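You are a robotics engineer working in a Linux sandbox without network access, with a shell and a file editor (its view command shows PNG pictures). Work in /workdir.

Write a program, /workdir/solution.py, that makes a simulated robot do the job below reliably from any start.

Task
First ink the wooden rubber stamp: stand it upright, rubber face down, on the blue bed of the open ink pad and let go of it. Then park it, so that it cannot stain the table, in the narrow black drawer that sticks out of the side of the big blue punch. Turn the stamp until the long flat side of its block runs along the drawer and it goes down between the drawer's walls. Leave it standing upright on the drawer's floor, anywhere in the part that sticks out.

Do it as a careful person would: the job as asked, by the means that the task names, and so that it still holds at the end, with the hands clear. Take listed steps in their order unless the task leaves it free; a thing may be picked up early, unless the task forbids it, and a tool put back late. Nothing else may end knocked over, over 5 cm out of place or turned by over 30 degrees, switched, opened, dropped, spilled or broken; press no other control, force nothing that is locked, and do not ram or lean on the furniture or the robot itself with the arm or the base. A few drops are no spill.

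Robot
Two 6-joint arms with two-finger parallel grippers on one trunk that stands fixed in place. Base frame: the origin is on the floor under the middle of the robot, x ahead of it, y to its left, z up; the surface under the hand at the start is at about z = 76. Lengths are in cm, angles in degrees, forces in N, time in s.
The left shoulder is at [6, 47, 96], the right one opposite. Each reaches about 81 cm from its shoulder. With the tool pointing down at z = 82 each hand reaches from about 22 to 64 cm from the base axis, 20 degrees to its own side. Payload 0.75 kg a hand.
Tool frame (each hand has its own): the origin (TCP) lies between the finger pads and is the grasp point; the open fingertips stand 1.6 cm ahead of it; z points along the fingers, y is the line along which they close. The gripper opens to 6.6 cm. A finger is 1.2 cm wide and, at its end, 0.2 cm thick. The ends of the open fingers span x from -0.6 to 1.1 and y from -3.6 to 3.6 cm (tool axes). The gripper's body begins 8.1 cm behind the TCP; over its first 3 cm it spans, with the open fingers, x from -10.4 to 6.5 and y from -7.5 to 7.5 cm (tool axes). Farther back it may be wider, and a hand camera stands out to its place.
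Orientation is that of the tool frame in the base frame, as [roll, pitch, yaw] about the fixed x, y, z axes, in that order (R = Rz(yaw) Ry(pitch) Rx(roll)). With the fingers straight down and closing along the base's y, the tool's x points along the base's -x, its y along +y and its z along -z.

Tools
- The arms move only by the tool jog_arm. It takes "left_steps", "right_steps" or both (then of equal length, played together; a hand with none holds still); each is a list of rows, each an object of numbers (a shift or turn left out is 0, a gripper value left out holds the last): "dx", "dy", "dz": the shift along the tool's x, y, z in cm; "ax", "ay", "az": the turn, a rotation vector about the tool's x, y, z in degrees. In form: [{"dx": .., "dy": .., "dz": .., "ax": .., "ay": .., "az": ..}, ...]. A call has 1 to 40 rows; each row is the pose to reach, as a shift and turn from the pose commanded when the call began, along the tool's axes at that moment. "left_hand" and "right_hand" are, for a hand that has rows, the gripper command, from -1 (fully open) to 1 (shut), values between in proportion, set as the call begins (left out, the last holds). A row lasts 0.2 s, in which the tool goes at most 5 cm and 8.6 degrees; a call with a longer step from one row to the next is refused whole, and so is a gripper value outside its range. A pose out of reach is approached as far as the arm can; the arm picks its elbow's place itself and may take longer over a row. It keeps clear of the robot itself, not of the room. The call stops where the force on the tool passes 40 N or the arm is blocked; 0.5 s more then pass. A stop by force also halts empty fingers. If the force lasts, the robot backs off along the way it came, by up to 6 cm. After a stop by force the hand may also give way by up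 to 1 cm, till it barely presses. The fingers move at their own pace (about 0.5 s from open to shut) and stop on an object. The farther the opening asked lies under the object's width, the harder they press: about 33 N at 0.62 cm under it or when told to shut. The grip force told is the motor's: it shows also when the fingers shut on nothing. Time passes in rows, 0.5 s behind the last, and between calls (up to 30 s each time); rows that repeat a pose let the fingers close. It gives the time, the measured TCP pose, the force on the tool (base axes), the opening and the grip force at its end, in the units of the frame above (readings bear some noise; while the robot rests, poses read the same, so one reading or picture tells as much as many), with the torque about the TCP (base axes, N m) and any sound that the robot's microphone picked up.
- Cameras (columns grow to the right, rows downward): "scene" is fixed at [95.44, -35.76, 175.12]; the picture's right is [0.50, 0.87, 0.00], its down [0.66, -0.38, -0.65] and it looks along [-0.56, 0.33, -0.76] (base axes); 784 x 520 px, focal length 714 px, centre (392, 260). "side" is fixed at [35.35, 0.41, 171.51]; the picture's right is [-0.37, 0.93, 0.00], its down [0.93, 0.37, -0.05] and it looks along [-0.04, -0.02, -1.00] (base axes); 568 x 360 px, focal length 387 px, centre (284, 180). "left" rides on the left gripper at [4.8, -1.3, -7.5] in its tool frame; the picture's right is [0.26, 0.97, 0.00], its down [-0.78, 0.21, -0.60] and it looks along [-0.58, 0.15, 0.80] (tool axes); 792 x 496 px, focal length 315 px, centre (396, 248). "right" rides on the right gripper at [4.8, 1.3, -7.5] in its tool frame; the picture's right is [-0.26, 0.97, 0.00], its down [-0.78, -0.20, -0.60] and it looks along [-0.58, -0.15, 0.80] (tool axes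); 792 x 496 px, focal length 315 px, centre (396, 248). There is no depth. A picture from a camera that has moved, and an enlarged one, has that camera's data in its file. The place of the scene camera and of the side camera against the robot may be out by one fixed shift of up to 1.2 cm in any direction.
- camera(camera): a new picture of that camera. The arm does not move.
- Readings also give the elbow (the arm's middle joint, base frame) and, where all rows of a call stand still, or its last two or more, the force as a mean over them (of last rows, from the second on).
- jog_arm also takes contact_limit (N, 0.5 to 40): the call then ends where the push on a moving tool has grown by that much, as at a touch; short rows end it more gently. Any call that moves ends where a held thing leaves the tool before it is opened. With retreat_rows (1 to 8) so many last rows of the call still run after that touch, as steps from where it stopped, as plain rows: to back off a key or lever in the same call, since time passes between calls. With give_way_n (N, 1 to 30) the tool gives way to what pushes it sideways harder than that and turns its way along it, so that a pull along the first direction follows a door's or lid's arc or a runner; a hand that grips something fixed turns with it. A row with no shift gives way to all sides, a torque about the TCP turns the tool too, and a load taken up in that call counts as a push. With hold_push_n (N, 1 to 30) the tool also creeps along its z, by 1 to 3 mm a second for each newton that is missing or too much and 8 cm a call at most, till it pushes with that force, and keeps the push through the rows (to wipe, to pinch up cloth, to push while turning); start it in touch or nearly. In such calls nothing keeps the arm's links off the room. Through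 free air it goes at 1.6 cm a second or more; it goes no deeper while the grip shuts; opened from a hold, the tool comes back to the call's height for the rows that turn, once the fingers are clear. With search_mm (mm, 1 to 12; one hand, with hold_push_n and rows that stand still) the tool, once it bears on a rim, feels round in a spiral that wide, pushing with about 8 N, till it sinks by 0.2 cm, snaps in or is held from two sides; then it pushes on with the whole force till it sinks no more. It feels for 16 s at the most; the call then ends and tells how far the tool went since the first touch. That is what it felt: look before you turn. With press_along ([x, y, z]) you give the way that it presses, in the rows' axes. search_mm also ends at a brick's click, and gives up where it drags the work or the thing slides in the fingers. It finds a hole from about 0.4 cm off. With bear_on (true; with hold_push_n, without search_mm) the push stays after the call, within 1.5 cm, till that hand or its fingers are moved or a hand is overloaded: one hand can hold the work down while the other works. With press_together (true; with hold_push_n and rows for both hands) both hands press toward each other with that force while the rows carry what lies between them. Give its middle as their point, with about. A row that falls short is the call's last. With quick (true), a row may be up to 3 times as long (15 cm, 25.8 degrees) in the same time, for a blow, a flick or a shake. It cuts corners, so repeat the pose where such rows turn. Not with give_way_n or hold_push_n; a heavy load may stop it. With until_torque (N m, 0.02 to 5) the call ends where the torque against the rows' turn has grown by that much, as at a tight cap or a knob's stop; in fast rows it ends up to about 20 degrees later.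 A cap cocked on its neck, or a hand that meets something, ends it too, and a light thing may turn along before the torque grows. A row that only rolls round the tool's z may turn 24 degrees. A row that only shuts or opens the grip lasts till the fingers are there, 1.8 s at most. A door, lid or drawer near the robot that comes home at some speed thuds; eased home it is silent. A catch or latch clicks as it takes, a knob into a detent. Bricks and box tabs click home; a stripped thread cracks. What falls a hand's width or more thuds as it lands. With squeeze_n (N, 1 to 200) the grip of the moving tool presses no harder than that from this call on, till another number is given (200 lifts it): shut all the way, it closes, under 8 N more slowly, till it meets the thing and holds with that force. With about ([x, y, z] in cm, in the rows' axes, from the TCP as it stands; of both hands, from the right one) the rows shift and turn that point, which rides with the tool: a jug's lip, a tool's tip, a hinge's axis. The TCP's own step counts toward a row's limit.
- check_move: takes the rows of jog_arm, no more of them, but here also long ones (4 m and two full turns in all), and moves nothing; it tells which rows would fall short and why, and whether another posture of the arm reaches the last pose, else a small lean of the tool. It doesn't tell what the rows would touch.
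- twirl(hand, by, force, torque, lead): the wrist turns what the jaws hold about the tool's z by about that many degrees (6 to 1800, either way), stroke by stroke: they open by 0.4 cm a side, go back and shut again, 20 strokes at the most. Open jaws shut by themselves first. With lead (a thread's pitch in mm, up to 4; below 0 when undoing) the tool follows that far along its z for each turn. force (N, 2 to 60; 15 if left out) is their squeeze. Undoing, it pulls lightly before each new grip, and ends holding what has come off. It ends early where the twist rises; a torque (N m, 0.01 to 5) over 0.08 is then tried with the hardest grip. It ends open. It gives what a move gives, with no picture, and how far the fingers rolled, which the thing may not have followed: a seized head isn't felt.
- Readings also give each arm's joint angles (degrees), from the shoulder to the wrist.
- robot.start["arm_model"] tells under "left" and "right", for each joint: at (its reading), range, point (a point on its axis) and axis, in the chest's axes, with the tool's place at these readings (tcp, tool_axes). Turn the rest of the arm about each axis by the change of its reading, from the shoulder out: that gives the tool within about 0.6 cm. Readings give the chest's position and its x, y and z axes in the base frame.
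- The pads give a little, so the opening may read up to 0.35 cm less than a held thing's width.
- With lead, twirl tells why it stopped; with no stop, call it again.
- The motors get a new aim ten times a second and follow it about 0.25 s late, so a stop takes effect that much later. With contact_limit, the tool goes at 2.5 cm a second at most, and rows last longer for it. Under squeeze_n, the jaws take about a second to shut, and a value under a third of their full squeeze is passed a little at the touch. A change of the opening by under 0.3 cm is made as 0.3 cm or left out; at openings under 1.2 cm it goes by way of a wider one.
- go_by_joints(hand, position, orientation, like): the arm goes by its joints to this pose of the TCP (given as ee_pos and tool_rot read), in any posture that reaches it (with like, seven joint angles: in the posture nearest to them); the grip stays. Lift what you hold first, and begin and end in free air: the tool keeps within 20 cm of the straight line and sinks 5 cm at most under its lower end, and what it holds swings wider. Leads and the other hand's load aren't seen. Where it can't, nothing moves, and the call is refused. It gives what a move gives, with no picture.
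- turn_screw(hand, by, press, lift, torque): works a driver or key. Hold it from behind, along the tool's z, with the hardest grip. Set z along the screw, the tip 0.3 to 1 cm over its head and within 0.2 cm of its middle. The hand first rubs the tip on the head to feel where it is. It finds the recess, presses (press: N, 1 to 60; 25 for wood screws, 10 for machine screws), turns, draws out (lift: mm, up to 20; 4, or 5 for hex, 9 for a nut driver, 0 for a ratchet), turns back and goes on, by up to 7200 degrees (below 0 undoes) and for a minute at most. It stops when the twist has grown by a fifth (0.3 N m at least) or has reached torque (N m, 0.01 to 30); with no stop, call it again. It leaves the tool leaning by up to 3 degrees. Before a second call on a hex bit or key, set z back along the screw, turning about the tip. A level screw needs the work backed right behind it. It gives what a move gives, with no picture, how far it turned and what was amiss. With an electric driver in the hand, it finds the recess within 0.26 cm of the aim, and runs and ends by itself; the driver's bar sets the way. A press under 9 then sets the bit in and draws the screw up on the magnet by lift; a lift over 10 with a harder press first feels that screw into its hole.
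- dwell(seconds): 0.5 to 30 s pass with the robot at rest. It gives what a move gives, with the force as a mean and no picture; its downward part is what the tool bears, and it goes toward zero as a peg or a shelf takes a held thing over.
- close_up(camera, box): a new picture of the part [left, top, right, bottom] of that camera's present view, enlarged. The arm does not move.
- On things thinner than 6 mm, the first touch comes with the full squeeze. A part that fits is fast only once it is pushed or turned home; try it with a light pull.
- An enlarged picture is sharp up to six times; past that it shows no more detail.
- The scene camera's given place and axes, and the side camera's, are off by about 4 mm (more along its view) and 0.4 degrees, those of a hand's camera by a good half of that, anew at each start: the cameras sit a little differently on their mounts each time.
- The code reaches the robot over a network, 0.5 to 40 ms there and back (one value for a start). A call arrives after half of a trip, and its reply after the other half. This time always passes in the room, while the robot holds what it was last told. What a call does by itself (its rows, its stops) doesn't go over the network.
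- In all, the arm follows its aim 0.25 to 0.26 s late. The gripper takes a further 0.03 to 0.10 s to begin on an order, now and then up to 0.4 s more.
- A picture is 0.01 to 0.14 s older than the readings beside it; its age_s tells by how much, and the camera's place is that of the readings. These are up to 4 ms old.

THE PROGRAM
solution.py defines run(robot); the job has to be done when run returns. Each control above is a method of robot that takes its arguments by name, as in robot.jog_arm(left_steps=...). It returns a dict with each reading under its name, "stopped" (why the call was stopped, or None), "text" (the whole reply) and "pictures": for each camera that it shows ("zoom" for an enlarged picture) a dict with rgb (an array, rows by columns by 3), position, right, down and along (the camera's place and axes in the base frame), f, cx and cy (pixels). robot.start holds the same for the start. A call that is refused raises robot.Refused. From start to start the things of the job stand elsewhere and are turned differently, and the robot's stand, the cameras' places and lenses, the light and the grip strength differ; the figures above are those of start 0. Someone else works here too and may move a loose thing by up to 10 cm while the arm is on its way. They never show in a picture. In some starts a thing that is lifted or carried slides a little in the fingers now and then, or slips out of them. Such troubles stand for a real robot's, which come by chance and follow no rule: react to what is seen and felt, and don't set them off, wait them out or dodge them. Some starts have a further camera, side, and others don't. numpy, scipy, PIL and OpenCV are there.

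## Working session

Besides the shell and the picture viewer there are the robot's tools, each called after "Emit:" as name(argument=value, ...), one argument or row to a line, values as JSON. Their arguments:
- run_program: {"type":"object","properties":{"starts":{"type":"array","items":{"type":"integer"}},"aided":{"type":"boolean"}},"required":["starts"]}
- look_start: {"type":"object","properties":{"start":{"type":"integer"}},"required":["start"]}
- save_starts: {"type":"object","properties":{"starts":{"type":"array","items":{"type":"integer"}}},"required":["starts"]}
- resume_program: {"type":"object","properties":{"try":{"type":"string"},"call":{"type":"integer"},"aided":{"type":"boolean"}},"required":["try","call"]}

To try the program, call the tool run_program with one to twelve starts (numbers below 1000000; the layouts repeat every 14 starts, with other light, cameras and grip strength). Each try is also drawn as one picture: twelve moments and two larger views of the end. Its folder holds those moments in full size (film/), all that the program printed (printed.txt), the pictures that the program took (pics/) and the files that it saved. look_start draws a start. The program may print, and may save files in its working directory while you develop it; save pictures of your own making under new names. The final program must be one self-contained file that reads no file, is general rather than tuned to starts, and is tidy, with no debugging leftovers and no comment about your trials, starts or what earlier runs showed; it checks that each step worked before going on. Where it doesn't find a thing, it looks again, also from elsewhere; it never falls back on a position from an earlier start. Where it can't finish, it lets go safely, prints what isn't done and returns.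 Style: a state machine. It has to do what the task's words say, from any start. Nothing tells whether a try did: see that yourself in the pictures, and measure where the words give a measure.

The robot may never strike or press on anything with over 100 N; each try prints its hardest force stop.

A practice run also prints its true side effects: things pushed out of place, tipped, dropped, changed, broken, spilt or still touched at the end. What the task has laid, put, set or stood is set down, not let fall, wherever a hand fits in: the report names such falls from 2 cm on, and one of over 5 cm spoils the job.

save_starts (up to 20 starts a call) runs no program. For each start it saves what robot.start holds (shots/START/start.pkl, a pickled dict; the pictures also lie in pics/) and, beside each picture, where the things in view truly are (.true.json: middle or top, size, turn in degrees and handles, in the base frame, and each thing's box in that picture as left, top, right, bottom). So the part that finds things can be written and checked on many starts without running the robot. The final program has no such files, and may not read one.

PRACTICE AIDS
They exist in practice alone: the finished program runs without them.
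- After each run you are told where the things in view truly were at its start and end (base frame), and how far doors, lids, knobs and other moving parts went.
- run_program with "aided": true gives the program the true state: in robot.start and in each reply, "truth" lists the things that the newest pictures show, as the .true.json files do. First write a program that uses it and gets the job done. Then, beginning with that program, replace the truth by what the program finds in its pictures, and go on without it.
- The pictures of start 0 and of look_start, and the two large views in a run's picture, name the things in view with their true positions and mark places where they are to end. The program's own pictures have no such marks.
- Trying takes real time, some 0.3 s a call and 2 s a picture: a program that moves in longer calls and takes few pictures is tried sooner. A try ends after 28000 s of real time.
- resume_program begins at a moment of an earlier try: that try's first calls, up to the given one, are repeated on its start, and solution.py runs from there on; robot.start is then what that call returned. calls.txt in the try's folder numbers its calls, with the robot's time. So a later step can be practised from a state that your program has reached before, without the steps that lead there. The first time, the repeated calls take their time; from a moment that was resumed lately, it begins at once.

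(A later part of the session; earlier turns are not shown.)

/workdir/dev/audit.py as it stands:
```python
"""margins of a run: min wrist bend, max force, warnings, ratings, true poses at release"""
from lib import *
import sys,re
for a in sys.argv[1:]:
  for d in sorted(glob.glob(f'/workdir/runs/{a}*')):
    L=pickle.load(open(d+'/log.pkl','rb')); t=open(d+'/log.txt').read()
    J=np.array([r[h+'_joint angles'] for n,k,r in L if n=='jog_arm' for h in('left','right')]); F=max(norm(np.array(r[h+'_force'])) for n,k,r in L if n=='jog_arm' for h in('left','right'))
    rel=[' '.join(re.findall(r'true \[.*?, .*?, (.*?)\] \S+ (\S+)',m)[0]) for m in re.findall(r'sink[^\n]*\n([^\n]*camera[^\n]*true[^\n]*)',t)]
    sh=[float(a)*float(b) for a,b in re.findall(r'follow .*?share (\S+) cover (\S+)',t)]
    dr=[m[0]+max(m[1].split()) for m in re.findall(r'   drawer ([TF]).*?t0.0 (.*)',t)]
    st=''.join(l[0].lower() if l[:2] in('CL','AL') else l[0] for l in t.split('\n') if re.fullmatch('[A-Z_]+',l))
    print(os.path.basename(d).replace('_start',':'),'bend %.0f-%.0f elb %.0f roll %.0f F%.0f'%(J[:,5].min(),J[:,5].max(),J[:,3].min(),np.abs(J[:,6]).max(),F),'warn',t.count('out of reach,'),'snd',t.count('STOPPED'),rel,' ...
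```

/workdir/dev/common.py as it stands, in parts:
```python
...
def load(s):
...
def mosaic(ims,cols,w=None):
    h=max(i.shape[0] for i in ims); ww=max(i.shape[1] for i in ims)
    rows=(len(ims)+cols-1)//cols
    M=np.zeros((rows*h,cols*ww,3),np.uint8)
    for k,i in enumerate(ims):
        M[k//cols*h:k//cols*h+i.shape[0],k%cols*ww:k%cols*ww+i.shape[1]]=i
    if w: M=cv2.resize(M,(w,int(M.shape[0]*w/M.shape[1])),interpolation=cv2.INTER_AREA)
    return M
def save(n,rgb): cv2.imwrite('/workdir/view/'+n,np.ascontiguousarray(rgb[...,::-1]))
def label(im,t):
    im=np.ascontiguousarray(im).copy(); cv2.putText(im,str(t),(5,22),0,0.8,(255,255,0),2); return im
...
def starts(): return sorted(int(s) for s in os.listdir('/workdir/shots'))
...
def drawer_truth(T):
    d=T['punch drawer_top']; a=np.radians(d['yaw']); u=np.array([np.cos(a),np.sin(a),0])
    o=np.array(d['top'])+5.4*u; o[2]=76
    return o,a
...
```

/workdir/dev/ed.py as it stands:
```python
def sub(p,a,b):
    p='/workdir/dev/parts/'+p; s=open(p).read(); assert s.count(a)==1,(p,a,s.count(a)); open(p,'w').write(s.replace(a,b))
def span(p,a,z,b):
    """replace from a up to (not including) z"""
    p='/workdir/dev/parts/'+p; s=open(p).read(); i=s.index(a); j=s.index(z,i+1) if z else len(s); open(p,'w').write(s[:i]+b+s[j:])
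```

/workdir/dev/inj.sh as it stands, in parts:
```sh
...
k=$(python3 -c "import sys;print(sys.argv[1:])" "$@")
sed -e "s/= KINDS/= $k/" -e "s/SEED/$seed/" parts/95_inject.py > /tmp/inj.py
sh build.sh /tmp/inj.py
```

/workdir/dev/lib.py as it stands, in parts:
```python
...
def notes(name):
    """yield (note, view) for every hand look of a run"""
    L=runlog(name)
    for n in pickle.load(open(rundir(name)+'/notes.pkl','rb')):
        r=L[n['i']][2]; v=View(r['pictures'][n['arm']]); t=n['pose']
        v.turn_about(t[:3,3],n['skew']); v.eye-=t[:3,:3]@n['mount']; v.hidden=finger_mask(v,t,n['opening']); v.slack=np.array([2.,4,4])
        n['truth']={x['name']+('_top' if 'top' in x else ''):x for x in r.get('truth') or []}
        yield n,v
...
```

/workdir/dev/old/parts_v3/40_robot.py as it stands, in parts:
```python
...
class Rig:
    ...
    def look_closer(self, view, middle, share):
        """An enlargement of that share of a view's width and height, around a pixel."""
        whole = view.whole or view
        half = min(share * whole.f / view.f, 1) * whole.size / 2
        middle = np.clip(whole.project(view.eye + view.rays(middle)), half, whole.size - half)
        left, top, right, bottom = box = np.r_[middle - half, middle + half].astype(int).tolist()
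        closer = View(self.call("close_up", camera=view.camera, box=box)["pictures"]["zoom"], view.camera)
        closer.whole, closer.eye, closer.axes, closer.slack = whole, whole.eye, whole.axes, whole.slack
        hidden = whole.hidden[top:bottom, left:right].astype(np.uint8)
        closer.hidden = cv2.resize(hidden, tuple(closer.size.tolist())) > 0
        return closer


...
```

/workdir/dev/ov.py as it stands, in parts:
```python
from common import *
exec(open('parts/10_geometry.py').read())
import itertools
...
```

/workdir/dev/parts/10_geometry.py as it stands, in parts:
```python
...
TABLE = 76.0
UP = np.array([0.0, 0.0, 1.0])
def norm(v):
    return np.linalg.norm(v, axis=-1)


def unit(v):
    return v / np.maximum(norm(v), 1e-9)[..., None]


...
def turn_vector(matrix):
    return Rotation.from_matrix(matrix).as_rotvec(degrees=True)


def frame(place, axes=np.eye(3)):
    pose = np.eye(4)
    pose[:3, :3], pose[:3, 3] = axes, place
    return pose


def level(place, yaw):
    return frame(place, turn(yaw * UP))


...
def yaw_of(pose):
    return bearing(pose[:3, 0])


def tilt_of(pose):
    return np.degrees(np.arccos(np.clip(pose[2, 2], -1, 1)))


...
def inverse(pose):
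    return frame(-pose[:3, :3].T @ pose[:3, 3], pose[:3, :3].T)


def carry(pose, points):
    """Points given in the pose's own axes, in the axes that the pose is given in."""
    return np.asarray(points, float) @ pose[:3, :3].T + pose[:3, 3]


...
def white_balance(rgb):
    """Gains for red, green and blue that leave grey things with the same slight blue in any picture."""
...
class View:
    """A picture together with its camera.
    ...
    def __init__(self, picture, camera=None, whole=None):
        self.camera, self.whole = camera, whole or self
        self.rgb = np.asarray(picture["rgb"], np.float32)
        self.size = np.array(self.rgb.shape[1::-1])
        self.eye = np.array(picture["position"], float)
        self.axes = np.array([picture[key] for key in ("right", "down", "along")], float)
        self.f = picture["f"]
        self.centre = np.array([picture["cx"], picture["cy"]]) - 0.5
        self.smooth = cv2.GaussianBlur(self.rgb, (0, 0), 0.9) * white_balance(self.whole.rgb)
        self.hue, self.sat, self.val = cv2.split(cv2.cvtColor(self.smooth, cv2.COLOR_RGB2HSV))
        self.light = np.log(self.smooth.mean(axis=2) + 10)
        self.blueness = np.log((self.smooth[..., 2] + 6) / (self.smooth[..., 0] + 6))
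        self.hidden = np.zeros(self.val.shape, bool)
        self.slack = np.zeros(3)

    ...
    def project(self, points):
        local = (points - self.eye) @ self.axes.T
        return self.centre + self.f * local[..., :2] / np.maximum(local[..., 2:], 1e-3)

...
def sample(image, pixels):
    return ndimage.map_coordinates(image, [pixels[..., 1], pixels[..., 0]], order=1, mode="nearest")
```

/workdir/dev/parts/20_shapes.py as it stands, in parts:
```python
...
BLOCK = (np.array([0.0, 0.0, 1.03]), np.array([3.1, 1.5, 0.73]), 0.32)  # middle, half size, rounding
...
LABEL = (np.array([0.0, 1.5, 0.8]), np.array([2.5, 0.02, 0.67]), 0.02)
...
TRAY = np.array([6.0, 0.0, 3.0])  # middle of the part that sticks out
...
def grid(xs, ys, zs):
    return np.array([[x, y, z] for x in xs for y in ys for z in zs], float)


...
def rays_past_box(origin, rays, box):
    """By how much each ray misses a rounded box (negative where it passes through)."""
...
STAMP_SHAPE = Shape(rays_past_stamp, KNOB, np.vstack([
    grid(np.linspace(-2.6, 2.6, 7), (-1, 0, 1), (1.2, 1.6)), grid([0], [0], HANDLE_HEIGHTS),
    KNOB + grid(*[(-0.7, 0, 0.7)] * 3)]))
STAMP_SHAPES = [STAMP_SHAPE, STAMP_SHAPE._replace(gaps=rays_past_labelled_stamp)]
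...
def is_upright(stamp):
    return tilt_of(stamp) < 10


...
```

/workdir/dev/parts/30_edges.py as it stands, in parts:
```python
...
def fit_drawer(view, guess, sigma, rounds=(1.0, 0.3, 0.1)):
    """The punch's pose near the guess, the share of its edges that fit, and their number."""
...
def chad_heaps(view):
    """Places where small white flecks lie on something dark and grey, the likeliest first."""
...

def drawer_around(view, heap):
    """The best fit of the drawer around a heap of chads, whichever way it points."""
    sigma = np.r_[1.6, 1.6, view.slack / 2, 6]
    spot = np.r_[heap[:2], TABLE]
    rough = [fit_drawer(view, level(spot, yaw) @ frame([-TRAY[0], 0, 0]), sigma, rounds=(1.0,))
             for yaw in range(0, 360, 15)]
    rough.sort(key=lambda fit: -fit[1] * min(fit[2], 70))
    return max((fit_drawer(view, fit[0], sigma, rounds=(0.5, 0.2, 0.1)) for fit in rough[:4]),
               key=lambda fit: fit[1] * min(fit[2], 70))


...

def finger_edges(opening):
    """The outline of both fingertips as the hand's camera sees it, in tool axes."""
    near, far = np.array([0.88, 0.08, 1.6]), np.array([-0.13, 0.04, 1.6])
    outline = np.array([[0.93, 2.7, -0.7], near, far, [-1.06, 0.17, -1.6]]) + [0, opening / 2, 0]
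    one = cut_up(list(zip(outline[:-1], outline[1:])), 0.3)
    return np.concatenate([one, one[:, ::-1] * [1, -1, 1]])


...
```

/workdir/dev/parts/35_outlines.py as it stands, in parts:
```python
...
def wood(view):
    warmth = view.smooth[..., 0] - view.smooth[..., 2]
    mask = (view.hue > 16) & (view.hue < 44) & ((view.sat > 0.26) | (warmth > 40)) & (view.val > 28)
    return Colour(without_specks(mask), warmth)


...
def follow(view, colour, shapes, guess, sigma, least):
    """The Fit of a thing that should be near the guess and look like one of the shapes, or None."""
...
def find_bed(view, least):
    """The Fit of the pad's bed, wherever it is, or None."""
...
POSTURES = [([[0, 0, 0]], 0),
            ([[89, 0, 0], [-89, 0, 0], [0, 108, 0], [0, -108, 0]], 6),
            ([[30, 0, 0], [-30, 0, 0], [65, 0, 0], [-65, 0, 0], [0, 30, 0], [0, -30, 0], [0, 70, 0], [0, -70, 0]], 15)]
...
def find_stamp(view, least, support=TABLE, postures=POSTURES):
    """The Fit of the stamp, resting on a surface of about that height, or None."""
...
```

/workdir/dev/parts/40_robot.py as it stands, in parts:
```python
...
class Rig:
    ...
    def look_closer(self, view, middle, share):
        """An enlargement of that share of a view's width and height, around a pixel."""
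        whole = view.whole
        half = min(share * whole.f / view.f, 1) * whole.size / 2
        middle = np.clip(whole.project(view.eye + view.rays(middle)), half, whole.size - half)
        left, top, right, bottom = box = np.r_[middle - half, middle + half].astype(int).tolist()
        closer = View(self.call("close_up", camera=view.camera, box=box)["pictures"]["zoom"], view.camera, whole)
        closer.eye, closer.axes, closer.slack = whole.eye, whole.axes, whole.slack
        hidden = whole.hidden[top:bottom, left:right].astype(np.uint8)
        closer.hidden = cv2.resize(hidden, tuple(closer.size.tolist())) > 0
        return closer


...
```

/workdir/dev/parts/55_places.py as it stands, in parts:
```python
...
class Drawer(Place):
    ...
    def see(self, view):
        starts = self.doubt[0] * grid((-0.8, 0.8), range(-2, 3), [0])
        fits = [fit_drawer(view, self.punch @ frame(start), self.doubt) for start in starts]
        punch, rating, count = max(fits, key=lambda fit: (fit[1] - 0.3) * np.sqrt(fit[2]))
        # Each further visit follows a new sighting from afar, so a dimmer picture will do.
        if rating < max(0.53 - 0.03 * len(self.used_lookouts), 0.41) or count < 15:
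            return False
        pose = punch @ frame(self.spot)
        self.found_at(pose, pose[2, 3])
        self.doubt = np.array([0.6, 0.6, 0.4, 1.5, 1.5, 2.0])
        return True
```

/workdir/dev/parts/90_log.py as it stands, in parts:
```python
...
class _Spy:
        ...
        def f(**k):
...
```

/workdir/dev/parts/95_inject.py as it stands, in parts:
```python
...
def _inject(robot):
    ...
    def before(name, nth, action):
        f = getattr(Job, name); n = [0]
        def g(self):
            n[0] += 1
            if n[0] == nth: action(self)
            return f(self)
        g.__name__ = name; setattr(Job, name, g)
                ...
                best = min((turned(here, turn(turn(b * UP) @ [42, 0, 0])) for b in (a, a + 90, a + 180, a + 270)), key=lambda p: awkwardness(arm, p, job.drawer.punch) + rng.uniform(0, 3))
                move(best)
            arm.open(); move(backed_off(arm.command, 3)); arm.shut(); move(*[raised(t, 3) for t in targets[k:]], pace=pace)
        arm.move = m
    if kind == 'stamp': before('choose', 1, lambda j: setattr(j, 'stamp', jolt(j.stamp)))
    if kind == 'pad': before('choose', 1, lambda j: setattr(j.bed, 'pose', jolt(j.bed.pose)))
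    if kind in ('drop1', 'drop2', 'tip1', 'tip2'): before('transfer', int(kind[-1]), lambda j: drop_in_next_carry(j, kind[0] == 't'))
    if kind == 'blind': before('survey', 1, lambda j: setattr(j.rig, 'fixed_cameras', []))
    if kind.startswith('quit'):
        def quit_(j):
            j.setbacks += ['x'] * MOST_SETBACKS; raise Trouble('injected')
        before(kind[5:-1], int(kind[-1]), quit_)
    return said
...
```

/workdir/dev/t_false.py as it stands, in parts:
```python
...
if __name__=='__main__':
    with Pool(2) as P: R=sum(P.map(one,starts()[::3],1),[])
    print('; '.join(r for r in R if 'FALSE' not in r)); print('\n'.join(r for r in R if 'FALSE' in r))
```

```bash
cd /workdir/dev && cat > t_disc.py <<'EOF'
import lib
from lib import *
import sys
Z=np.array([1.8,2.7,3.45,5.7,6.3,6.9,7.35,7.8]); H=np.arange(1.8,7.81,0.15); r=np.interp(H,Z,[.85,.81,.71,1.53,1.58,1.46,.95,.08])
def gaps(o,d):
    side=unit(np.cross(d,UP)); up=np.cross(side,d)
    u=(side@o)[:,None]; v=up@(H[:,None]*UP-o).T; b=np.hypot(r*d[:,2:],0.08)
    k0=np.hypot(u/r,v/b); k1=np.hypot(u/r**2,v/b**2)
    return np.minimum((k0*(k0-1)/k1).min(1),rays_past_box(o,d,BLOCK))
def gl(o,d):
    m=[1,np.copysign(1,o[1]),1]; return np.maximum(gaps(o,d),-rays_past_box(o*m,d*m,LABEL)) if abs(o[1])>2 else gaps(o,d)
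NEW=[STAMP_SHAPE._replace(gaps=g) for g in (gaps,gl)]
for name in sys.argv[1:]:
  for n,v in notes(name):
    if n['i']<36: continue
    g=n['stamp'] if n['held'] is None or n['state']==['grasp'] else n['pose']@n['held']
    fs=[follow(v,wood(v),S,g,[.5,.5,.5,10,10,10],-9) for S in (STAMP_SHAPES,NEW)]
    ax=[(inverse(n['pose'])@f.pose)[:3,2] for f in fs]; t=n['truth'].get('rubber stamp',{})
    print(n['i'],n['state'][0],'true',t.get('tilt'),'lean %.1f'%(180-tilt_of(n['pose'])),'skew',turn_vector(n['skew']),*['| sl %.1f t%.1f r%.2f'%(np.degrees(np.arctan2(-a[0],-a[2])),tilt_of(f.pose),f.rating) for a,f in zip(ax,fs)])
EOF
python3 t_disc.py 023_start2002 023_start2009
```

```text
37 close_in true 0 lean 34.9 skew [0. 0. 0.] | sl 32.2 t3.0 r0.84 | sl 32.6 t2.7 r0.83
39 close_in true 0 lean 34.8 skew [1.49 0.74 0.01] | sl 32.7 t2.1 r0.83 | sl 32.9 t1.9 r0.83
41 close_in true 0 lean 34.9 skew [3.3  0.42 0.03] | sl 38.5 t3.7 r0.87 | sl 38.4 t3.6 r0.94
43 grasp true 0 lean 38.8 skew [-0.31  0.94 -0.  ] | sl 28.2 t10.7 r0.70 | sl 39.2 t0.5 r0.77
44 transfer true 0 lean 38.8 skew [-0.31  0.94 -0.  ] | sl 38.8 t0.2 r0.79 | sl 39.1 t0.4 r0.87
47 align true 1 lean 38.5 skew [-0.31  0.94 -0.  ] | sl 42.5 t4.2 r0.87 | sl 42.6 t4.1 r0.97
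49 align true 4 lean 42.3 skew [-0.31  0.94 -0.  ] | sl 43.5 t1.3 r0.84 | sl 43.4 t1.2 r0.92
64 lower true 6 lean 44.4 skew [-0.31  0.94 -0.  ] | sl 39.3 t5.1 r0.85 | sl 40.1 t4.3 r0.98
67 check true 0 lean 43.8 skew [-0.31  0.94 -0.  ] | sl 43.8 t0.8 r0.99 | sl 44.3 t1.0 r0.99
37 check true 0 lean 10.8 skew [-0.89  1.06  0.01] | sl 9.6 t1.2 r0.98 | sl 9.6 t1.2 r0.98
41 close_in true 0 lean 24.2 skew [0. 0. 0.] | sl 24.3 t2.3 r0.99 | sl 24.1 t2.3 r0.97
44 close_in true 0 lean 25.3 skew [ 0.28  2.23 -0.  ] | sl 24.8 t0.6 r0.91 | sl 24.9 t0.5 r0.84
47 close_in true 0 lean 24.9 skew [0.83 2.28 0.01] | sl 24.5 t0.4 r0.79 | sl 24.3 t0.6 r0.83
49 grasp true 0 lean 24.9 skew [1.13 2.14 0.02] | sl 24.0 t1.0 r0.74 | sl 24.7 t0.3 r0.75
50 transfer true 0 lean 24.9 skew [1.13 2.14 0.02] | sl 24.0 t0.9 r0.73 | sl 24.8 t0.2 r0.74
53 align true 11 lean 23.6 skew [1.13 2.14 0.02] | sl 13.6 t10.1 r0.98 | sl 14.6 t9.0 r0.98
55 align true 4 lean 13.9 skew [1.13 2.14 0.02] | sl 12.8 t1.2 r0.92 | sl 14.3 t0.5 r1.00
69 lower true 5 lean 13.7 skew [1.13 2.14 0.02] | sl 11.7 t2.0 r0.80 | sl 13.3 t1.1 r0.84
72 check true 0 lean 12.7 skew [1.13 2.14 0.02] | sl 13.2 t3.8 r0.91 | sl 12.8 t3.8 r0.91
```

```bash
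cd /workdir/dev && python3 - <<'EOF'
from ed import *
span('30_edges.py','def drawer_around','def finger_edges','''def evidence(fit):
    """How far a fit of the drawer stands out from chance."""
    _, rating, count = fit
    return (rating - 0.3) * np.sqrt(count)


def drawer_around(view, heap):
    """The best fit of the drawer around a heap of chads, whichever way it points."""
    sigma = np.r_[1.6, 1.6, view.slack / 2, 6]
    spot = np.r_[heap[:2], TABLE]
    rough = [fit_drawer(view, level(spot, yaw) @ frame([-TRAY[0], 0, 0]), sigma, rounds=(1.0,))
             for yaw in range(0, 360, 15)]
    rough.sort(key=evidence, reverse=True)
    return max((fit_drawer(view, fit[0], sigma, rounds=(0.5, 0.2, 0.1)) for fit in rough[:4]), key=evidence)


def find_punch(view, least):
    """The pose of the punch, wherever its drawer is, or None. A pale or half hidden drawer has to fit better."""
    for heap in chad_heaps(view):
        pose, rating, count = drawer_around(view, heap)
        inside = view.project(carry(pose, TRAY + grid(range(-5, 6), (-2, 0, 2), [0])))
        rating -= np.interp(np.median(sample(view.val, inside)), [80, 120], [0, 0.12])
        rating -= np.interp(count, [20, 35, 55], [0.5, 0.15, 0])
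        if rating > least and abs(pose[2, 3] - TABLE) < 2.2:
            return pose
    return None


''')
sub('55_places.py',"max(fits, key=lambda fit: (fit[1] - 0.3) * np.sqrt(fit[2]))","max(fits, key=evidence)")
EOF
cat > t_survey.py <<'EOF'
from lib import *
import sys
from multiprocessing import Pool
def one(s):
    d,T=load(s); o,a=drawer_truth(T); D=level(o,np.degrees(a)); v=View(d['pictures']['scene']); out=[]
    P=find_punch(v,0.58)
    if P is None: out.append('no drawer '+' '.join('%.2f/%d'%drawer_around(v,h)[1:] for h in chad_heaps(v) if norm(carry(inverse(D),h)[:2]-[6,0])<5))
    else:
        E=inverse(D)@P; e=norm((carry(E,TRAY)-TRAY)[:2])
        if e>2.4 or abs(yaw_of(E))>4: out.append('DRAWER OFF %.1f %.0f'%(e,yaw_of(E)))
    if s>=3000 and s<9000:
        b=find_bed(v,0.6)
        if not b: out.append('no bed')
        elif norm(b.pose[:2,3]-T['ink pad_top']['top'][:2])>2.4: out.append('BED OFF')
        f=find_stamp(v,0.7)
        if not f or not is_upright(f.pose): out.append('no stamp')
        elif norm(f.pose[:2,3]-T['rubber stamp']['centre'][:2])>2.4: out.append('STAMP OFF')
    return f"{s} side={'side' in d['pictures']} {out}" if out else ''
S=[s for s in starts() if int(sys.argv[1])<=s<=int(sys.argv[2])]
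with Pool(2) as P: print('\n'.join(filter(None,P.map(one,S,1)))); print(len(S))
EOF
cat /tmp/false.txt
```

```text
(no output)
```

Emit:
save_starts(
  starts=[3000,3001,3002,3003,3004,3005,3006,3007,3008,3009,3010,3011,3012,3013,3014,3015,3016,3017,3018,3019],
)

```text
shots/3000: start.pkl, pics/000_scene.true.json, pics/000_right.true.json, pics/000_left.true.json, pics/000_side.true.json
shots/3001: start.pkl, pics/000_scene.true.json, pics/000_right.true.json, pics/000_left.true.json, pics/000_side.true.json
shots/3002: start.pkl, pics/000_scene.true.json, pics/000_right.true.json, pics/000_left.true.json, pics/000_side.true.json
shots/3003: start.pkl, pics/000_scene.true.json, pics/000_right.true.json, pics/000_left.true.json, pics/000_side.true.json
shots/3004: start.pkl, pics/000_scene.true.json, pics/000_right.true.json, pics/000_left.true.json, pics/000_side.true.json
shots/3005: start.pkl, pics/000_scene.true.json, pics/000_right.true.json, pics/000_left.true.json, pics/000_side.true.json
shots/3006: start.pkl, pics/000_scene.true.json, pics/000_right.true.json, pics/000_left.true.json, pics/000_side.true.json
shots/3007: start.pkl, pics/000_scene.true.json, pics/000_right.true.json, pics/000_left.true.json, pics/000_side.true.json
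shots/3008: start.pkl, pics/000_scene.true.json, pics/000_right.true.json, pics/000_left.true.json, pics/000_side.true.json
shots/3009: start.pkl, pics/000_scene.true.json, pics/000_right.true.json, pics/000_left.true.json, pics/000_side.true.json
shots/3010: start.pkl, pics/000_scene.true.json, pics/000_right.true.json, pics/000_left.true.json, pics/000_side.true.json
shots/3011: start.pkl, pics/000_scene.true.json, pics/000_right.true.json, pics/000_left.true.json, pics/000_side.true.json
shots/3012: start.pkl, pics/000_scene.true.json, pics/000_right.true.json, pics/000_left.true.json, pics/000_side.true.json
shots/3013: start.pkl, pics/000_scene.true.json, pics/000_right.true.json, pics/000_left.true.json, pics/000_side.true.json
shots/3014: start.pkl, pics/000_scene.true.json, pics/000_right.true.json, pics/000_left.true.json, pics/000_side.true.json
shots/3015: start.pkl, pics/000_scene.true.json, pics/000_right.true.json, pics/000_left.true.json, pics/000_side.true.json
shots/3016: start.pkl, pics/000_scene.true.json, pics/000_right.true.json, pics/000_left.true.json, pics/000_side.true.json
shots/3017: start.pkl, pics/000_scene.true.json, pics/000_right.true.json, pics/000_left.true.json, pics/000_side.true.json
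shots/3018: start.pkl, pics/000_scene.true.json, pics/000_right.true.json, pics/000_left.true.json, pics/000_side.true.json
shots/3019: start.pkl, pics/000_scene.true.json, pics/000_right.true.json, pics/000_left.true.json, pics/000_side.true.json
```

Emit:
save_starts(
  starts=[3020,3021,3022,3023,3024,3025,3026,3027,3028,3029,3030,3031,3032,3033,3034,3035,3036,3037,3038,3039],
)

```text
shots/3020: start.pkl, pics/000_scene.true.json, pics/000_right.true.json, pics/000_left.true.json, pics/000_side.true.json
shots/3021: start.pkl, pics/000_scene.true.json, pics/000_right.true.json, pics/000_left.true.json, pics/000_side.true.json
shots/3022: start.pkl, pics/000_scene.true.json, pics/000_right.true.json, pics/000_left.true.json, pics/000_side.true.json
shots/3023: start.pkl, pics/000_scene.true.json, pics/000_right.true.json, pics/000_left.true.json, pics/000_side.true.json
shots/3024: start.pkl, pics/000_scene.true.json, pics/000_right.true.json, pics/000_left.true.json, pics/000_side.true.json
shots/3025: start.pkl, pics/000_scene.true.json, pics/000_right.true.json, pics/000_left.true.json, pics/000_side.true.json
shots/3026: start.pkl, pics/000_scene.true.json, pics/000_right.true.json, pics/000_left.true.json, pics/000_side.true.json
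shots/3027: start.pkl, pics/000_scene.true.json, pics/000_right.true.json, pics/000_left.true.json, pics/000_side.true.json
shots/3028: start.pkl, pics/000_scene.true.json, pics/000_right.true.json, pics/000_left.true.json, pics/000_side.true.json
shots/3029: start.pkl, pics/000_scene.true.json, pics/000_right.true.json, pics/000_left.true.json, pics/000_side.true.json
shots/3030: start.pkl, pics/000_scene.true.json, pics/000_right.true.json, pics/000_left.true.json, pics/000_side.true.json
shots/3031: start.pkl, pics/000_scene.true.json, pics/000_right.true.json, pics/000_left.true.json, pics/000_side.true.json
shots/3032: start.pkl, pics/000_scene.true.json, pics/000_right.true.json, pics/000_left.true.json, pics/000_side.true.json
shots/3033: start.pkl, pics/000_scene.true.json, pics/000_right.true.json, pics/000_left.true.json, pics/000_side.true.json
shots/3034: start.pkl, pics/000_scene.true.json, pics/000_right.true.json, pics/000_left.true.json, pics/000_side.true.json
shots/3035: start.pkl, pics/000_scene.true.json, pics/000_right.true.json, pics/000_left.true.json, pics/000_side.true.json
shots/3036: start.pkl, pics/000_scene.true.json, pics/000_right.true.json, pics/000_left.true.json, pics/000_side.true.json
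shots/3037: start.pkl, pics/000_scene.true.json, pics/000_right.true.json, pics/000_left.true.json, pics/000_side.true.json
shots/3038: start.pkl, pics/000_scene.true.json, pics/000_right.true.json, pics/000_left.true.json, pics/000_side.true.json
shots/3039: start.pkl, pics/000_scene.true.json, pics/000_right.true.json, pics/000_left.true.json, pics/000_side.true.json
```

Emit:
save_starts(
  starts=[3040,3041,3042,3043,3044,3045,3046,3047,3048,3049,3050,3051,3052,3053,3054,3055,3056,3057,3058,3059],
)

```text
shots/3040: start.pkl, pics/000_scene.true.json, pics/000_right.true.json, pics/000_left.true.json, pics/000_side.true.json
shots/3041: start.pkl, pics/000_scene.true.json, pics/000_right.true.json, pics/000_left.true.json, pics/000_side.true.json
shots/3042: start.pkl, pics/000_scene.true.json, pics/000_right.true.json, pics/000_left.true.json, pics/000_side.true.json
shots/3043: start.pkl, pics/000_scene.true.json, pics/000_right.true.json, pics/000_left.true.json, pics/000_side.true.json
shots/3044: start.pkl, pics/000_scene.true.json, pics/000_right.true.json, pics/000_left.true.json, pics/000_side.true.json
shots/3045: start.pkl, pics/000_scene.true.json, pics/000_right.true.json, pics/000_left.true.json, pics/000_side.true.json
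shots/3046: start.pkl, pics/000_scene.true.json, pics/000_right.true.json, pics/000_left.true.json, pics/000_side.true.json
shots/3047: start.pkl, pics/000_scene.true.json, pics/000_right.true.json, pics/000_left.true.json, pics/000_side.true.json
shots/3048: start.pkl, pics/000_scene.true.json, pics/000_right.true.json, pics/000_left.true.json, pics/000_side.true.json
shots/3049: start.pkl, pics/000_scene.true.json, pics/000_right.true.json, pics/000_left.true.json, pics/000_side.true.json
shots/3050: start.pkl, pics/000_scene.true.json, pics/000_right.true.json, pics/000_left.true.json, pics/000_side.true.json
shots/3051: start.pkl, pics/000_scene.true.json, pics/000_right.true.json, pics/000_left.true.json, pics/000_side.true.json
shots/3052: start.pkl, pics/000_scene.true.json, pics/000_right.true.json, pics/000_left.true.json, pics/000_side.true.json
shots/3053: start.pkl, pics/000_scene.true.json, pics/000_right.true.json, pics/000_left.true.json, pics/000_side.true.json
shots/3054: start.pkl, pics/000_scene.true.json, pics/000_right.true.json, pics/000_left.true.json, pics/000_side.true.json
shots/3055: start.pkl, pics/000_scene.true.json, pics/000_right.true.json, pics/000_left.true.json, pics/000_side.true.json
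shots/3056: start.pkl, pics/000_scene.true.json, pics/000_right.true.json, pics/000_left.true.json, pics/000_side.true.json
shots/3057: start.pkl, pics/000_scene.true.json, pics/000_right.true.json, pics/000_left.true.json, pics/000_side.true.json
shots/3058: start.pkl, pics/000_scene.true.json, pics/000_right.true.json, pics/000_left.true.json, pics/000_side.true.json
shots/3059: start.pkl, pics/000_scene.true.json, pics/000_right.true.json, pics/000_left.true.json, pics/000_side.true.json
```

```bash
cd /workdir/dev && cat /tmp/false.txt; ps aux | grep -c t_false; export OMP_NUM_THREADS=1 OPENBLAS_NUM_THREADS=1; time timeout 560 python3 t_survey.py 3000 3059; cat /tmp/false.txt
```

```text
5
3002 side=True ['no drawer 0.71/37']
3020 side=True ['no drawer 0.68/27']
3029 side=True ['no stamp']
3058 side=True ['no drawer 0.54/32']
60
real	0m39.785s
user	1m14.541s
sys	0m1.091s
```

```bash
cd /workdir/dev && ps aux | grep t_false | cut -c1-140; nproc; python3 - <<'EOF'
from lib import *
save('b.png',mosaic([label(load(s)[0]['pictures']['scene']['rgb'],s) for s in (3002,3020,3029,3058)],2,1200))
EOF
```

```text
agent     8580  0.0  0.0   7696   384 ?        S    08:44   0:00 timeout 3000 python3 t_false.py
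agent     9433  0.0  0.0   4320  2648 ?        S    08:58   0:00 grep t_false
2
```

View /workdir/view/b.png

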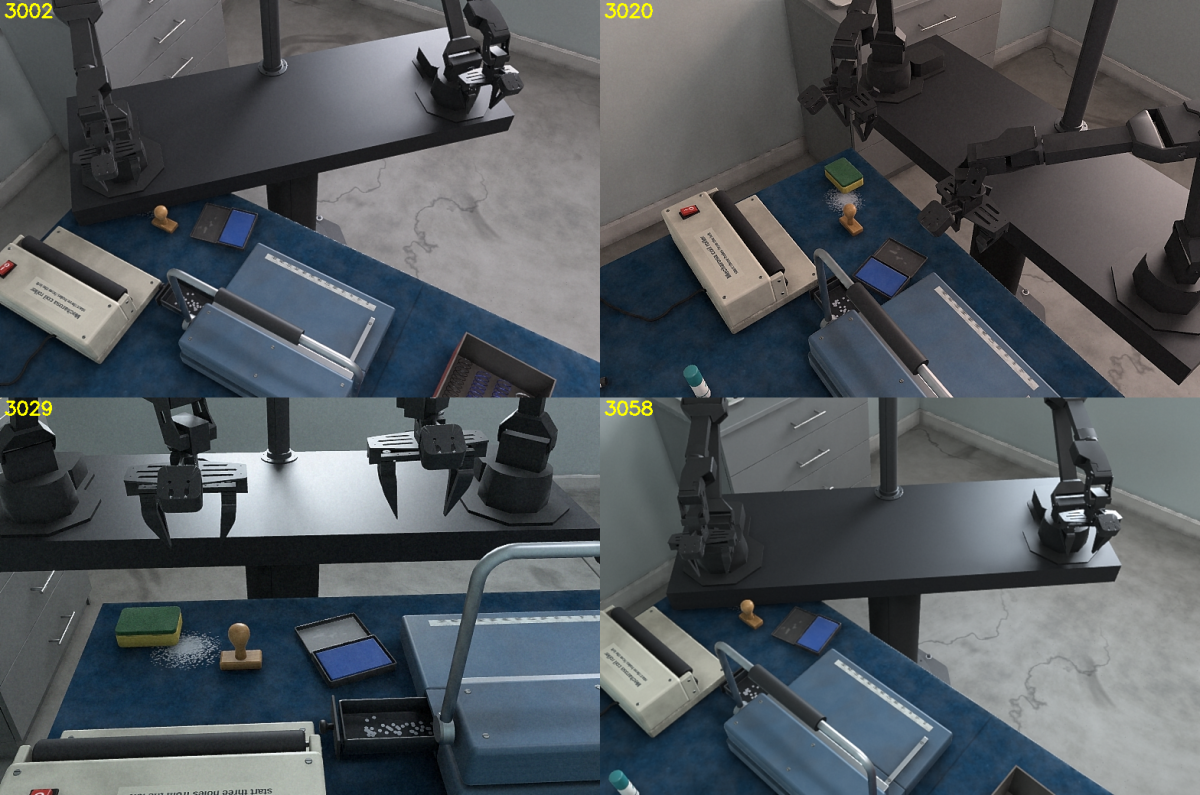

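```bash
cd /workdir/dev && kill 8580 8581 8583 8634; python3 - <<'EOF'
from ed import *
sub('10_geometry.py',"self.camera, self.whole = camera, whole or self","self.camera, self.whole = camera, whole")
sub('10_geometry.py',"white_balance(self.whole.rgb)","white_balance((whole or self).rgb)")
sub('40_robot.py',"whole = view.whole\n","whole = view.whole or view\n")
sub('95_inject.py',"    if kind.startswith('quit')","    if kind == 'noside': before('survey', 1, lambda j: setattr(j.rig, 'fixed_cameras', ['scene']))\n    if kind.startswith('quit')")
EOF
export OMP_NUM_THREADS=1 OPENBLAS_NUM_THREADS=1; sed -i 's/starts()\[::3\]/starts()[::4]/' t_false.py; (timeout 1500 python3 t_false.py > /tmp/false.txt 2>&1 &) ; sleep 100; ps aux | grep t_false | cut -c1-70; cat /tmp/false.txt; python3 - <<'EOF'
from lib import *
v=View(load(3029)[0]['pictures']['scene'])
for P in (POSTURES[:1],POSTURES):
    f=find_stamp(v,0.1,postures=P); print(f.pose[:3,3],tilt_of(f.pose),f.share,f.cover)
EOF
sh inj.sh 1 noside
```

```text
agent     9471  0.0  0.0   4320  2656 ?        S    09:00   0:00 grep 
8 left err 1.7 t111 r0.85 2.3s; 20 scene err 3.3 t92 r0.77 3.0s; 36 left err 0.5 t85 r0.78 1.3s; 44 left err 2.8 t104 r0.73 1.5s; 52 right err 1.8 t57 r0.58 4.5s; 52 left err 3.4 t118 r0.74 1.4s; 52 side err 0.7 t0 r0.62 2.5s; 72 left err 2.4 t105 r0.62 3.8s; 3006 right err 1.3 t14 r0.64 3.1s; 3026 left err 2.6 t106 r0.71 1.6s; 3042 side err 0.5 t0 r0.60 2.3s; 3046 left err 1.8 t107 r0.86 1.4s; 900086 left err 5.7 t119 r0.91 1.3s

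[43.39 -5.96 76.  ] 0.0 0.8817204301075269 0.7738095238095238
[43.39 -5.96 76.  ] 0.0 0.8817204301075269 0.7738095238095238
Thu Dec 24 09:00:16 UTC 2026
```

Emit:
run_program(
  starts=[3002,3020,3058,3029],
  aided=true,
)

```text
start 3002: the program ran to its end; ended at 83 s after 69 calls; force stops 0; side effects: none; picture: runs/027_start3002/film.png
truly, at the start (base frame, cm): rubber stamp middle [22.6, -39.6, 79.9], turned -135.0 degrees; ink pad top [29.3, -22.1, 77.4], turned 147.0 degrees; punch drawer top [54.9, -28.8, 77.8], turned -135.0 degrees; upper rubber roller middle [34.6, -60.1, 85.1], turned to -0.0 degrees (shut 0.0, open 360.0); lower rubber roller middle [34.6, -60.1, 80.7], turned to -0.0 degrees (shut 0.0, open 360.0); coil roller middle [36.1, -61.5, 81.6], turned -135.0 degrees; ink pad middle [27.3, -25.2, 76.8], turned 147.0 degrees; roller switch middle [32.5, -73.5, 87.9], turned to -13.0 degrees (shut -13.0, open 13.0); chad drawer middle [53.8, -29.9, 78.2], slid to 12.0 (shut 0.0, open 12.0)
truly, at the end (base frame, cm): rubber stamp middle [46.9, -36.9, 81.7], turned 45.0 degrees; ink pad top [29.3, -22.1, 77.4], turned 147.0 degrees; punch drawer top [54.9, -28.8, 77.8], turned -135.0 degrees; upper rubber roller middle [34.6, -60.1, 85.1], turned to -0.0 degrees (shut 0.0, open 360.0); lower rubber roller middle [34.6, -60.1, 80.7], turned to -0.0 degrees (shut 0.0, open 360.0); coil roller middle [36.1, -61.5, 81.6], turned -135.0 degrees; roller switch middle [32.5, -73.5, 87.9], turned to -13.0 degrees (shut -13.0, open 13.0); ink pad middle [27.3, -25.1, 76.8], turned 147.0 degrees; chad drawer middle [53.8, -29.9, 78.2], slid to 11.99 (shut 0.0, open 12.0); punch lever middle [67.9, -24.0, 101.9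], turned to -0.0 degrees (shut 0.0, open 62.0); glue stick middle [67.9, -59.4, 80.8], turned -135.0 degrees; coil roller cord middle [50.7, -79.1, 77.1]
truly, parts that move: upper rubber roller turns from 0 (shut) to 360 (open) degrees: -0 at the start, -0 to -0 on the way, -0 at the end; lower rubber roller turns from 0 (shut) to 360 (open) degrees: -0 at the start, -0 to -0 on the way, -0 at the end; roller switch turns from -13 (shut) to 13 (open) degrees: -13 at the start, -13 to -13 on the way, -13 at the end; chad drawer slides from 0 (shut) to 120 (open) mm: 120 at the start, 119.9 to 120 on the way, 119.9 at the end; punch lever turns from 0 (shut) to 62 (open) degrees: -0 at the start, -0 to -0 on the way, -0 at the end
END inked True parked True {}
['noside']

start 3020: the program ran to its end; ended at 203 s after 137 calls; force stops 0; side effects: none; picture: runs/027_start3020/film.png
truly, at the start (base frame, cm): rubber stamp middle [44.0, -12.0, 79.9], turned -90.0 degrees; ink pad top [47.6, 5.2, 77.4], turned 108.0 degrees; punch drawer top [59.2, 18.4, 77.8], turned -90.0 degrees; sponge middle [36.0, -27.0, 77.6]; ink pad middle [44.1, 4.1, 76.8], turned 108.0 degrees; coil punch middle [55.0, 31.0, 81.6], turned -90.0 degrees; chad drawer middle [59.2, 16.9, 78.2], slid to 12.0 (shut 0.0, open 12.0); punch lever middle [65.0, 31.0, 101.9], turned to -0.0 degrees (shut 0.0, open 62.0); upper rubber roller middle [67.0, -18.0, 85.1], turned to -0.0 degrees (shut 0.0, open 360.0); lower rubber roller middle [67.0, -18.0, 80.7], turned to -0.0 degrees (shut 0.0, open 360.0); coil roller middle [69.0, -18.0, 81.6], turned -90.0 degrees; roller switch middle [74.9, -29.0, 87.9], turned to -13.0 degrees (shut -13.0, open 13.0)
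truly, at the end (base frame, cm): rubber stamp middle [59.7, 6.8, 81.7], turned -88.0 degrees; ink pad top [47.6, 5.2, 77.4], turned 107.0 degrees; sponge middle [36.0, -27.0, 77.6]; coil punch middle [55.0, 31.0, 81.6], turned -90.0 degrees; punch lever middle [65.0, 31.0, 101.9], turned to -0.0 degrees (shut 0.0, open 62.0)
truly, parts that move: chad drawer slides from 0 (shut) to 120 (open) mm: 120 at the start, 120 to 120 on the way, 120 at the end; punch lever turns from 0 (shut) to 62 (open) degrees: -0 at the start, -0 to -0 on the way, -0 at the end; upper rubber roller turns from 0 (shut) to 360 (open) degrees: -0 at the start, -0 to -0 on the way, -0 at the end; lower rubber roller turns from 0 (shut) to 360 (open) degrees: -0 at the start, -0 to -0 on the way, -0 at the end; roller switch turns from -13 (shut) to 13 (open) degrees: -13 at the start, -13 to -13 on the way, -13 at the end
END inked True parked True {'the drawer was not where it had been seen': 1}
['noside']

start 3058: the program ran to its end; ended at 116 s after 78 calls; force stops 0; side effects: none; picture: runs/027_start3058/film.png
truly, at the start (base frame, cm): rubber stamp middle [22.6, -39.6, 79.9], turned -135.0 degrees; ink pad top [29.3, -22.1, 77.4], turned 147.0 degrees; upper rubber roller middle [34.6, -60.1, 85.1], turned to -0.0 degrees (shut 0.0, open 360.0); lower rubber roller middle [34.6, -60.1, 80.7], turned to -0.0 degrees (shut 0.0, open 360.0); coil roller middle [36.1, -61.5, 81.6], turned -135.0 degrees; ink pad middle [27.3, -25.2, 76.8], turned 147.0 degrees; roller switch middle [32.5, -73.5, 87.9], turned to -13.0 degrees (shut -13.0, open 13.0); chad drawer middle [53.8, -29.9, 78.2], slid to 12.0 (shut 0.0, open 12.0)
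truly, at the end (base frame, cm): rubber stamp middle [46.7, -37.2, 81.7], turned 44.0 degrees; ink pad top [29.3, -22.1, 77.4], turned 147.0 degrees; upper rubber roller middle [34.6, -60.1, 85.1], turned to -0.0 degrees (shut 0.0, open 360.0); lower rubber roller middle [34.6, -60.1, 80.7], turned to -0.0 degrees (shut 0.0, open 360.0); coil roller middle [36.1, -61.5, 81.6], turned -135.0 degrees; roller switch middle [32.5, -73.5, 87.9], turned to -13.0 degrees (shut -13.0, open 13.0); ink pad middle [27.3, -25.1, 76.8], turned 147.0 degrees; chad drawer middle [53.9, -29.8, 78.2], slid to 11.92 (shut 0.0, open 12.0); punch lever middle [67.9, -24.0, 101.9], turned to -0.0 degrees (shut 0.0, open 62.0); glue stick middle [67.9, -59.4, 80.8], turned -135.0 degrees; coil roller cord middle [50.7, -79.1, 77.1]
truly, parts that move: upper rubber roller turns from 0 (shut) to 360 (open) degrees: -0 at the start, -0 to -0 on the way, -0 at the end; lower rubber roller turns from 0 (shut) to 360 (open) degrees: -0 at the start, -0 to -0 on the way, -0 at the end; roller switch turns from -13 (shut) to 13 (open) degrees: -13 at the start, -13 to -13 on the way, -13 at the end; chad drawer slides from 0 (shut) to 120 (open) mm: 120 at the start, 119.2 to 120 on the way, 119.2 at the end; punch lever turns from 0 (shut) to 62 (open) degrees: -0 at the start, -0 to -0 on the way, -0 at the end
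END inked True parked True {}
['noside']

start 3029: the program ran to its end; ended at 91 s after 78 calls; force stops 0; side effects: none; picture: runs/027_start3029/film.png
truly, at the start (base frame, cm): rubber stamp middle [44.0, -7.0, 79.9], turned -90.0 degrees; ink pad top [44.8, 10.0, 77.4], turned 109.0 degrees; punch drawer top [59.2, 23.4, 77.8], turned -90.0 degrees; sponge middle [36.0, -22.0, 77.6]; ink pad middle [41.4, 8.8, 76.8], turned 109.0 degrees; upper rubber roller middle [67.0, -13.0, 85.1], turned to -0.0 degrees (shut 0.0, open 360.0); chad drawer middle [59.2, 21.9, 78.2], slid to 12.0 (shut 0.0, open 12.0); lower rubber roller middle [67.0, -13.0, 80.7], turned to -0.0 degrees (shut 0.0, open 360.0); coil punch middle [55.0, 36.0, 81.6], turned -90.0 degrees; punch lever middle [65.0, 36.0, 101.9], turned to -0.0 degrees (shut 0.0, open 62.0); coil roller middle [69.0, -13.0, 81.6], turned -90.0 degrees; roller switch middle [75.0, -24.0, 87.9], turned to -13.0 degrees (shut -13.0, open 13.0)
truly, at the end (base frame, cm): rubber stamp middle [59.5, 11.2, 81.7], turned -90.0 degrees; ink pad top [44.8, 10.0, 77.4], turned 109.0 degrees; punch drawer top [59.2, 23.4, 77.8], turned -90.0 degrees; sponge middle [36.0, -22.0, 77.6]; coil punch middle [55.0, 36.0, 81.6], turned -90.0 degrees; punch lever middle [65.0, 36.0, 101.9], turned to -0.0 degrees (shut 0.0, open 62.0); chad drawer middle [59.2, 21.9, 78.2], slid to 12.0 (shut 0.0, open 12.0)
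truly, parts that move: upper rubber roller turns from 0 (shut) to 360 (open) degrees: -0 at the start, -0 to -0 on the way, -0 at the end; chad drawer slides from 0 (shut) to 120 (open) mm: 120 at the start, 120 to 120 on the way, 120 at the end; lower rubber roller turns from 0 (shut) to 360 (open) degrees: -0 at the start, -0 to -0 on the way, -0 at the end; punch lever turns from 0 (shut) to 62 (open) degrees: -0 at the start, -0 to -0 on the way, -0 at the end; roller switch turns from -13 (shut) to 13 (open) degrees: -13 at the start, -13 to -13 on the way, -13 at the end
END inked True parked True {}
['noside']
```

```bash
cd /workdir/dev && python3 audit.py 027; grep -E '^[A-Z]|drawer' ../runs/027_start3020/log.txt | grep -vE ' 0\.[0-4][0-9] [0-9]+$' | cut -c1-150 | awk '/^[A-Z]/{printf "%s ",$0; next}{print}'; python3 cl.py 027_start3020 | cut -c1-200 | tail -9;  cat v6.py
```

```text
027:3002 bend 35-78 elb 113 roll 103 F22 warn 0 snd 0 ['81.3 1', '81.8 4'] r0.68 T0.72/75 T0.73/66 T0.74/80 
027:3020 bend 16-85 elb 55 roll 128 F27 warn 0 snd 0 ['81.3 0', '81.8 2'] r0.79 F0.50/42 T0.65/35 T0.61/21 T0.63/20 T0.59/66 SCAcGTaLRCCAcGTaSPSCAcGTaLRCW
027:3029 bend 25-81 elb 63 roll 103 F23 warn 0 snd 0 ['81.3 0', '81.7 0'] r0.88 T0.68/51 T0.79/26 T0.75/24 T0.63/64 
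027:3058 bend 33-78 elb 112 roll 104 F22 warn 0 snd 0 ['81.3 2', '81.7 3'] r0.74 T0.71/46 T0.75/66 T0.72/80 
SURVEY    drawer_around [60.52 12.77 76.  ] y-89 t0.0 0.68 27
   drawer_around [60.44 12.79 76.  ] y-89 t0.0 0.68 27
   drawer_around [60.51 12.69 76.  ] y-89 t0.0 0.69 27
   drawer_around [ 38.06 -18.22  76.  ] y-89 t0.0 0.54 30
   drawer_around [53.19 -6.87 76.  ] y-129 t0.0 0.51 37
   drawer_around [60.6  12.65 76.  ] y-89 t0.0 0.65 25
   drawer_around [59.47 12.71 76.  ] y-89 t0.0 0.90 7
   drawer_around [71.14 37.6  75.35] y-92 t0.2 0.53 70
   drawer_around [71.92 46.14 74.93] y-90 t1.3 0.54 75
   drawer_around [60.59  0.43 76.07] y88 t2.7 0.71 91
CHOOSE APPROACH CLOSE_IN GRASP TRANSFER ALIGN LOWER RELEASE CHECK CHOOSE APPROACH CLOSE_IN GRASP TRANSFER ALIGN    drawer False [60.8   6.88 77.8 ] y88 t0.0 0.43/60 0.49/53 0.38/55 0.41/43 0.50/42 0.38/52 0.41/55 0.46/50 0.43/53 0.47/48
SEEK_GOAL    drawer_around [61.65 12.95 74.71] y-89 t2.7 0.60 33
   drawer_around [60.63 12.85 76.  ] y-89 t0.0 0.66 25
   drawer_around [59.43  1.87 75.99] y90 t1.5 0.62 49
   drawer_around [41.59 -9.45 76.36] y-91 t0.2 0.72 5
   drawer_around [60.33 12.92 76.  ] y-88 t0.0 0.70 27
PUT_BACK SURVEY    drawer_around [60.57 12.82 76.  ] y-89 t0.0 0.67 27
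   drawer_around [60.61 12.71 76.  ] y-89 t0.0 0.71 25
   drawer_around [60.6  12.72 76.  ] y-89 t0.0 0.68 26
   drawer_around [59.52 12.63 76.  ] y-90 t0.0 0.93 7
   drawer_around [71.01 43.21 74.82] y-95 t2.8 0.50 93
   drawer_around [60.39 11.88 75.62] y-90 t1.7 0.73 88
CHOOSE APPROACH CLOSE_IN GRASP TRANSFER ALIGN    drawer True [59.44  5.46 77.49] y-90 t0.0 0.53/40 0.56/36 0.56/39 0.29/59 0.31/58 0.48/42 0.65/35 0.63/35 0.53/36 0.28/58
   drawer True [59.    6.22 77.83] y-90 t0.0 0.61/21 0.56/21 0.55/22 0.45/25 0.46/24 0.60/20 0.59/20 0.55/21 0.45/25 0.51/24
   drawer True [58.92  6.07 77.99] y-90 t0.0 0.56/17 0.63/20 0.59/20 0.51/21 0.49/23 0.61/15 0.58/17 0.60/20 0.53/20 0.55/21
LOWER RELEASE CHECK    drawer True [58.95  5.83 78.19] y-91 t0.0 0.59/65 0.55/66 0.56/65 0.53/66 0.53/66 0.59/66 0.58/65 0.51/65 0.58/64 0.57/65
WITHDRAW END inked True parked True {'the drawer was not where it had been seen': 1} GRASP #25[44.1,-12.0,80.1]y-90t1 held [ 0.34 0.05 -0.49] axis [-0.87 0. -0.5 ] open 2.67 TRANSFER ALIGN #29[45.7,-2.2,84.6]y-70t1 #31[49.0,5.4,83.8]y-71t1
LOWER #44[49.0,5.2,81.3]y-72t0 RELEASE CHECK
CHOOSE l19.9 r203.1 | plan left 19.9 heading -30 lean 45 APPROACH CLOSE_IN
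GRASP #57[49.0,5.1,81.3]y-72t0 held [ 0.13 0.07 -0.51] axis [-0.72 -0. -0.7 ] open 2.67 TRANSFER ALIGN #62[55.3,7.0,85.4]y-92t10 SEEK_GOAL #63[55.3,7.0,85.3]y-92t10 #64[55.3,7.0,85.2]y-92t10 #66[48.8,
PUT_BACK
SURVEY #90[48.9,4.3,81.4]y-110t2
CHOOSE l16.9 r55.5 | plan left 16.9 heading -20 lean 55 APPROACH CLOSE_IN
GRASP #106[48.9,4.1,81.4]y-110t2 held [ 0.05 0.04 -0.51] axis [-0.83 0. -0.56] open 2.65 TRANSFER ALIGN #111[52.9,6.3,85.2]y-88t2 #113[59.8,6.0,85.2]y-89t2 #116[59.6,6.8,85.5]y-88t2
LOWER #132[59.5,6.8,81.8]y-89t2 RELEASE CHECK #135[59.7,6.8,81.7]y-88t0 WITHDRAW
from lib import *
import sys
ims=[]
for n,v in notes(sys.argv[1]):
    if n['i'] in map(int,sys.argv[2:]) or len(sys.argv)==2 and len(ims)<9:
        im=bright(v.rgb)
        contour(im,v.hidden,(255,0,0)); contour(im,wood(v).mask,(255,0,255))
        if n['stamp'] is not None: contour(im,pixels_near(v,STAMP_SHAPE,n['stamp'],0),(255,255,0))
        ims.append(label(im,f"#{n['i']}"))
save('b.png',mosaic(ims,3,1600))
```

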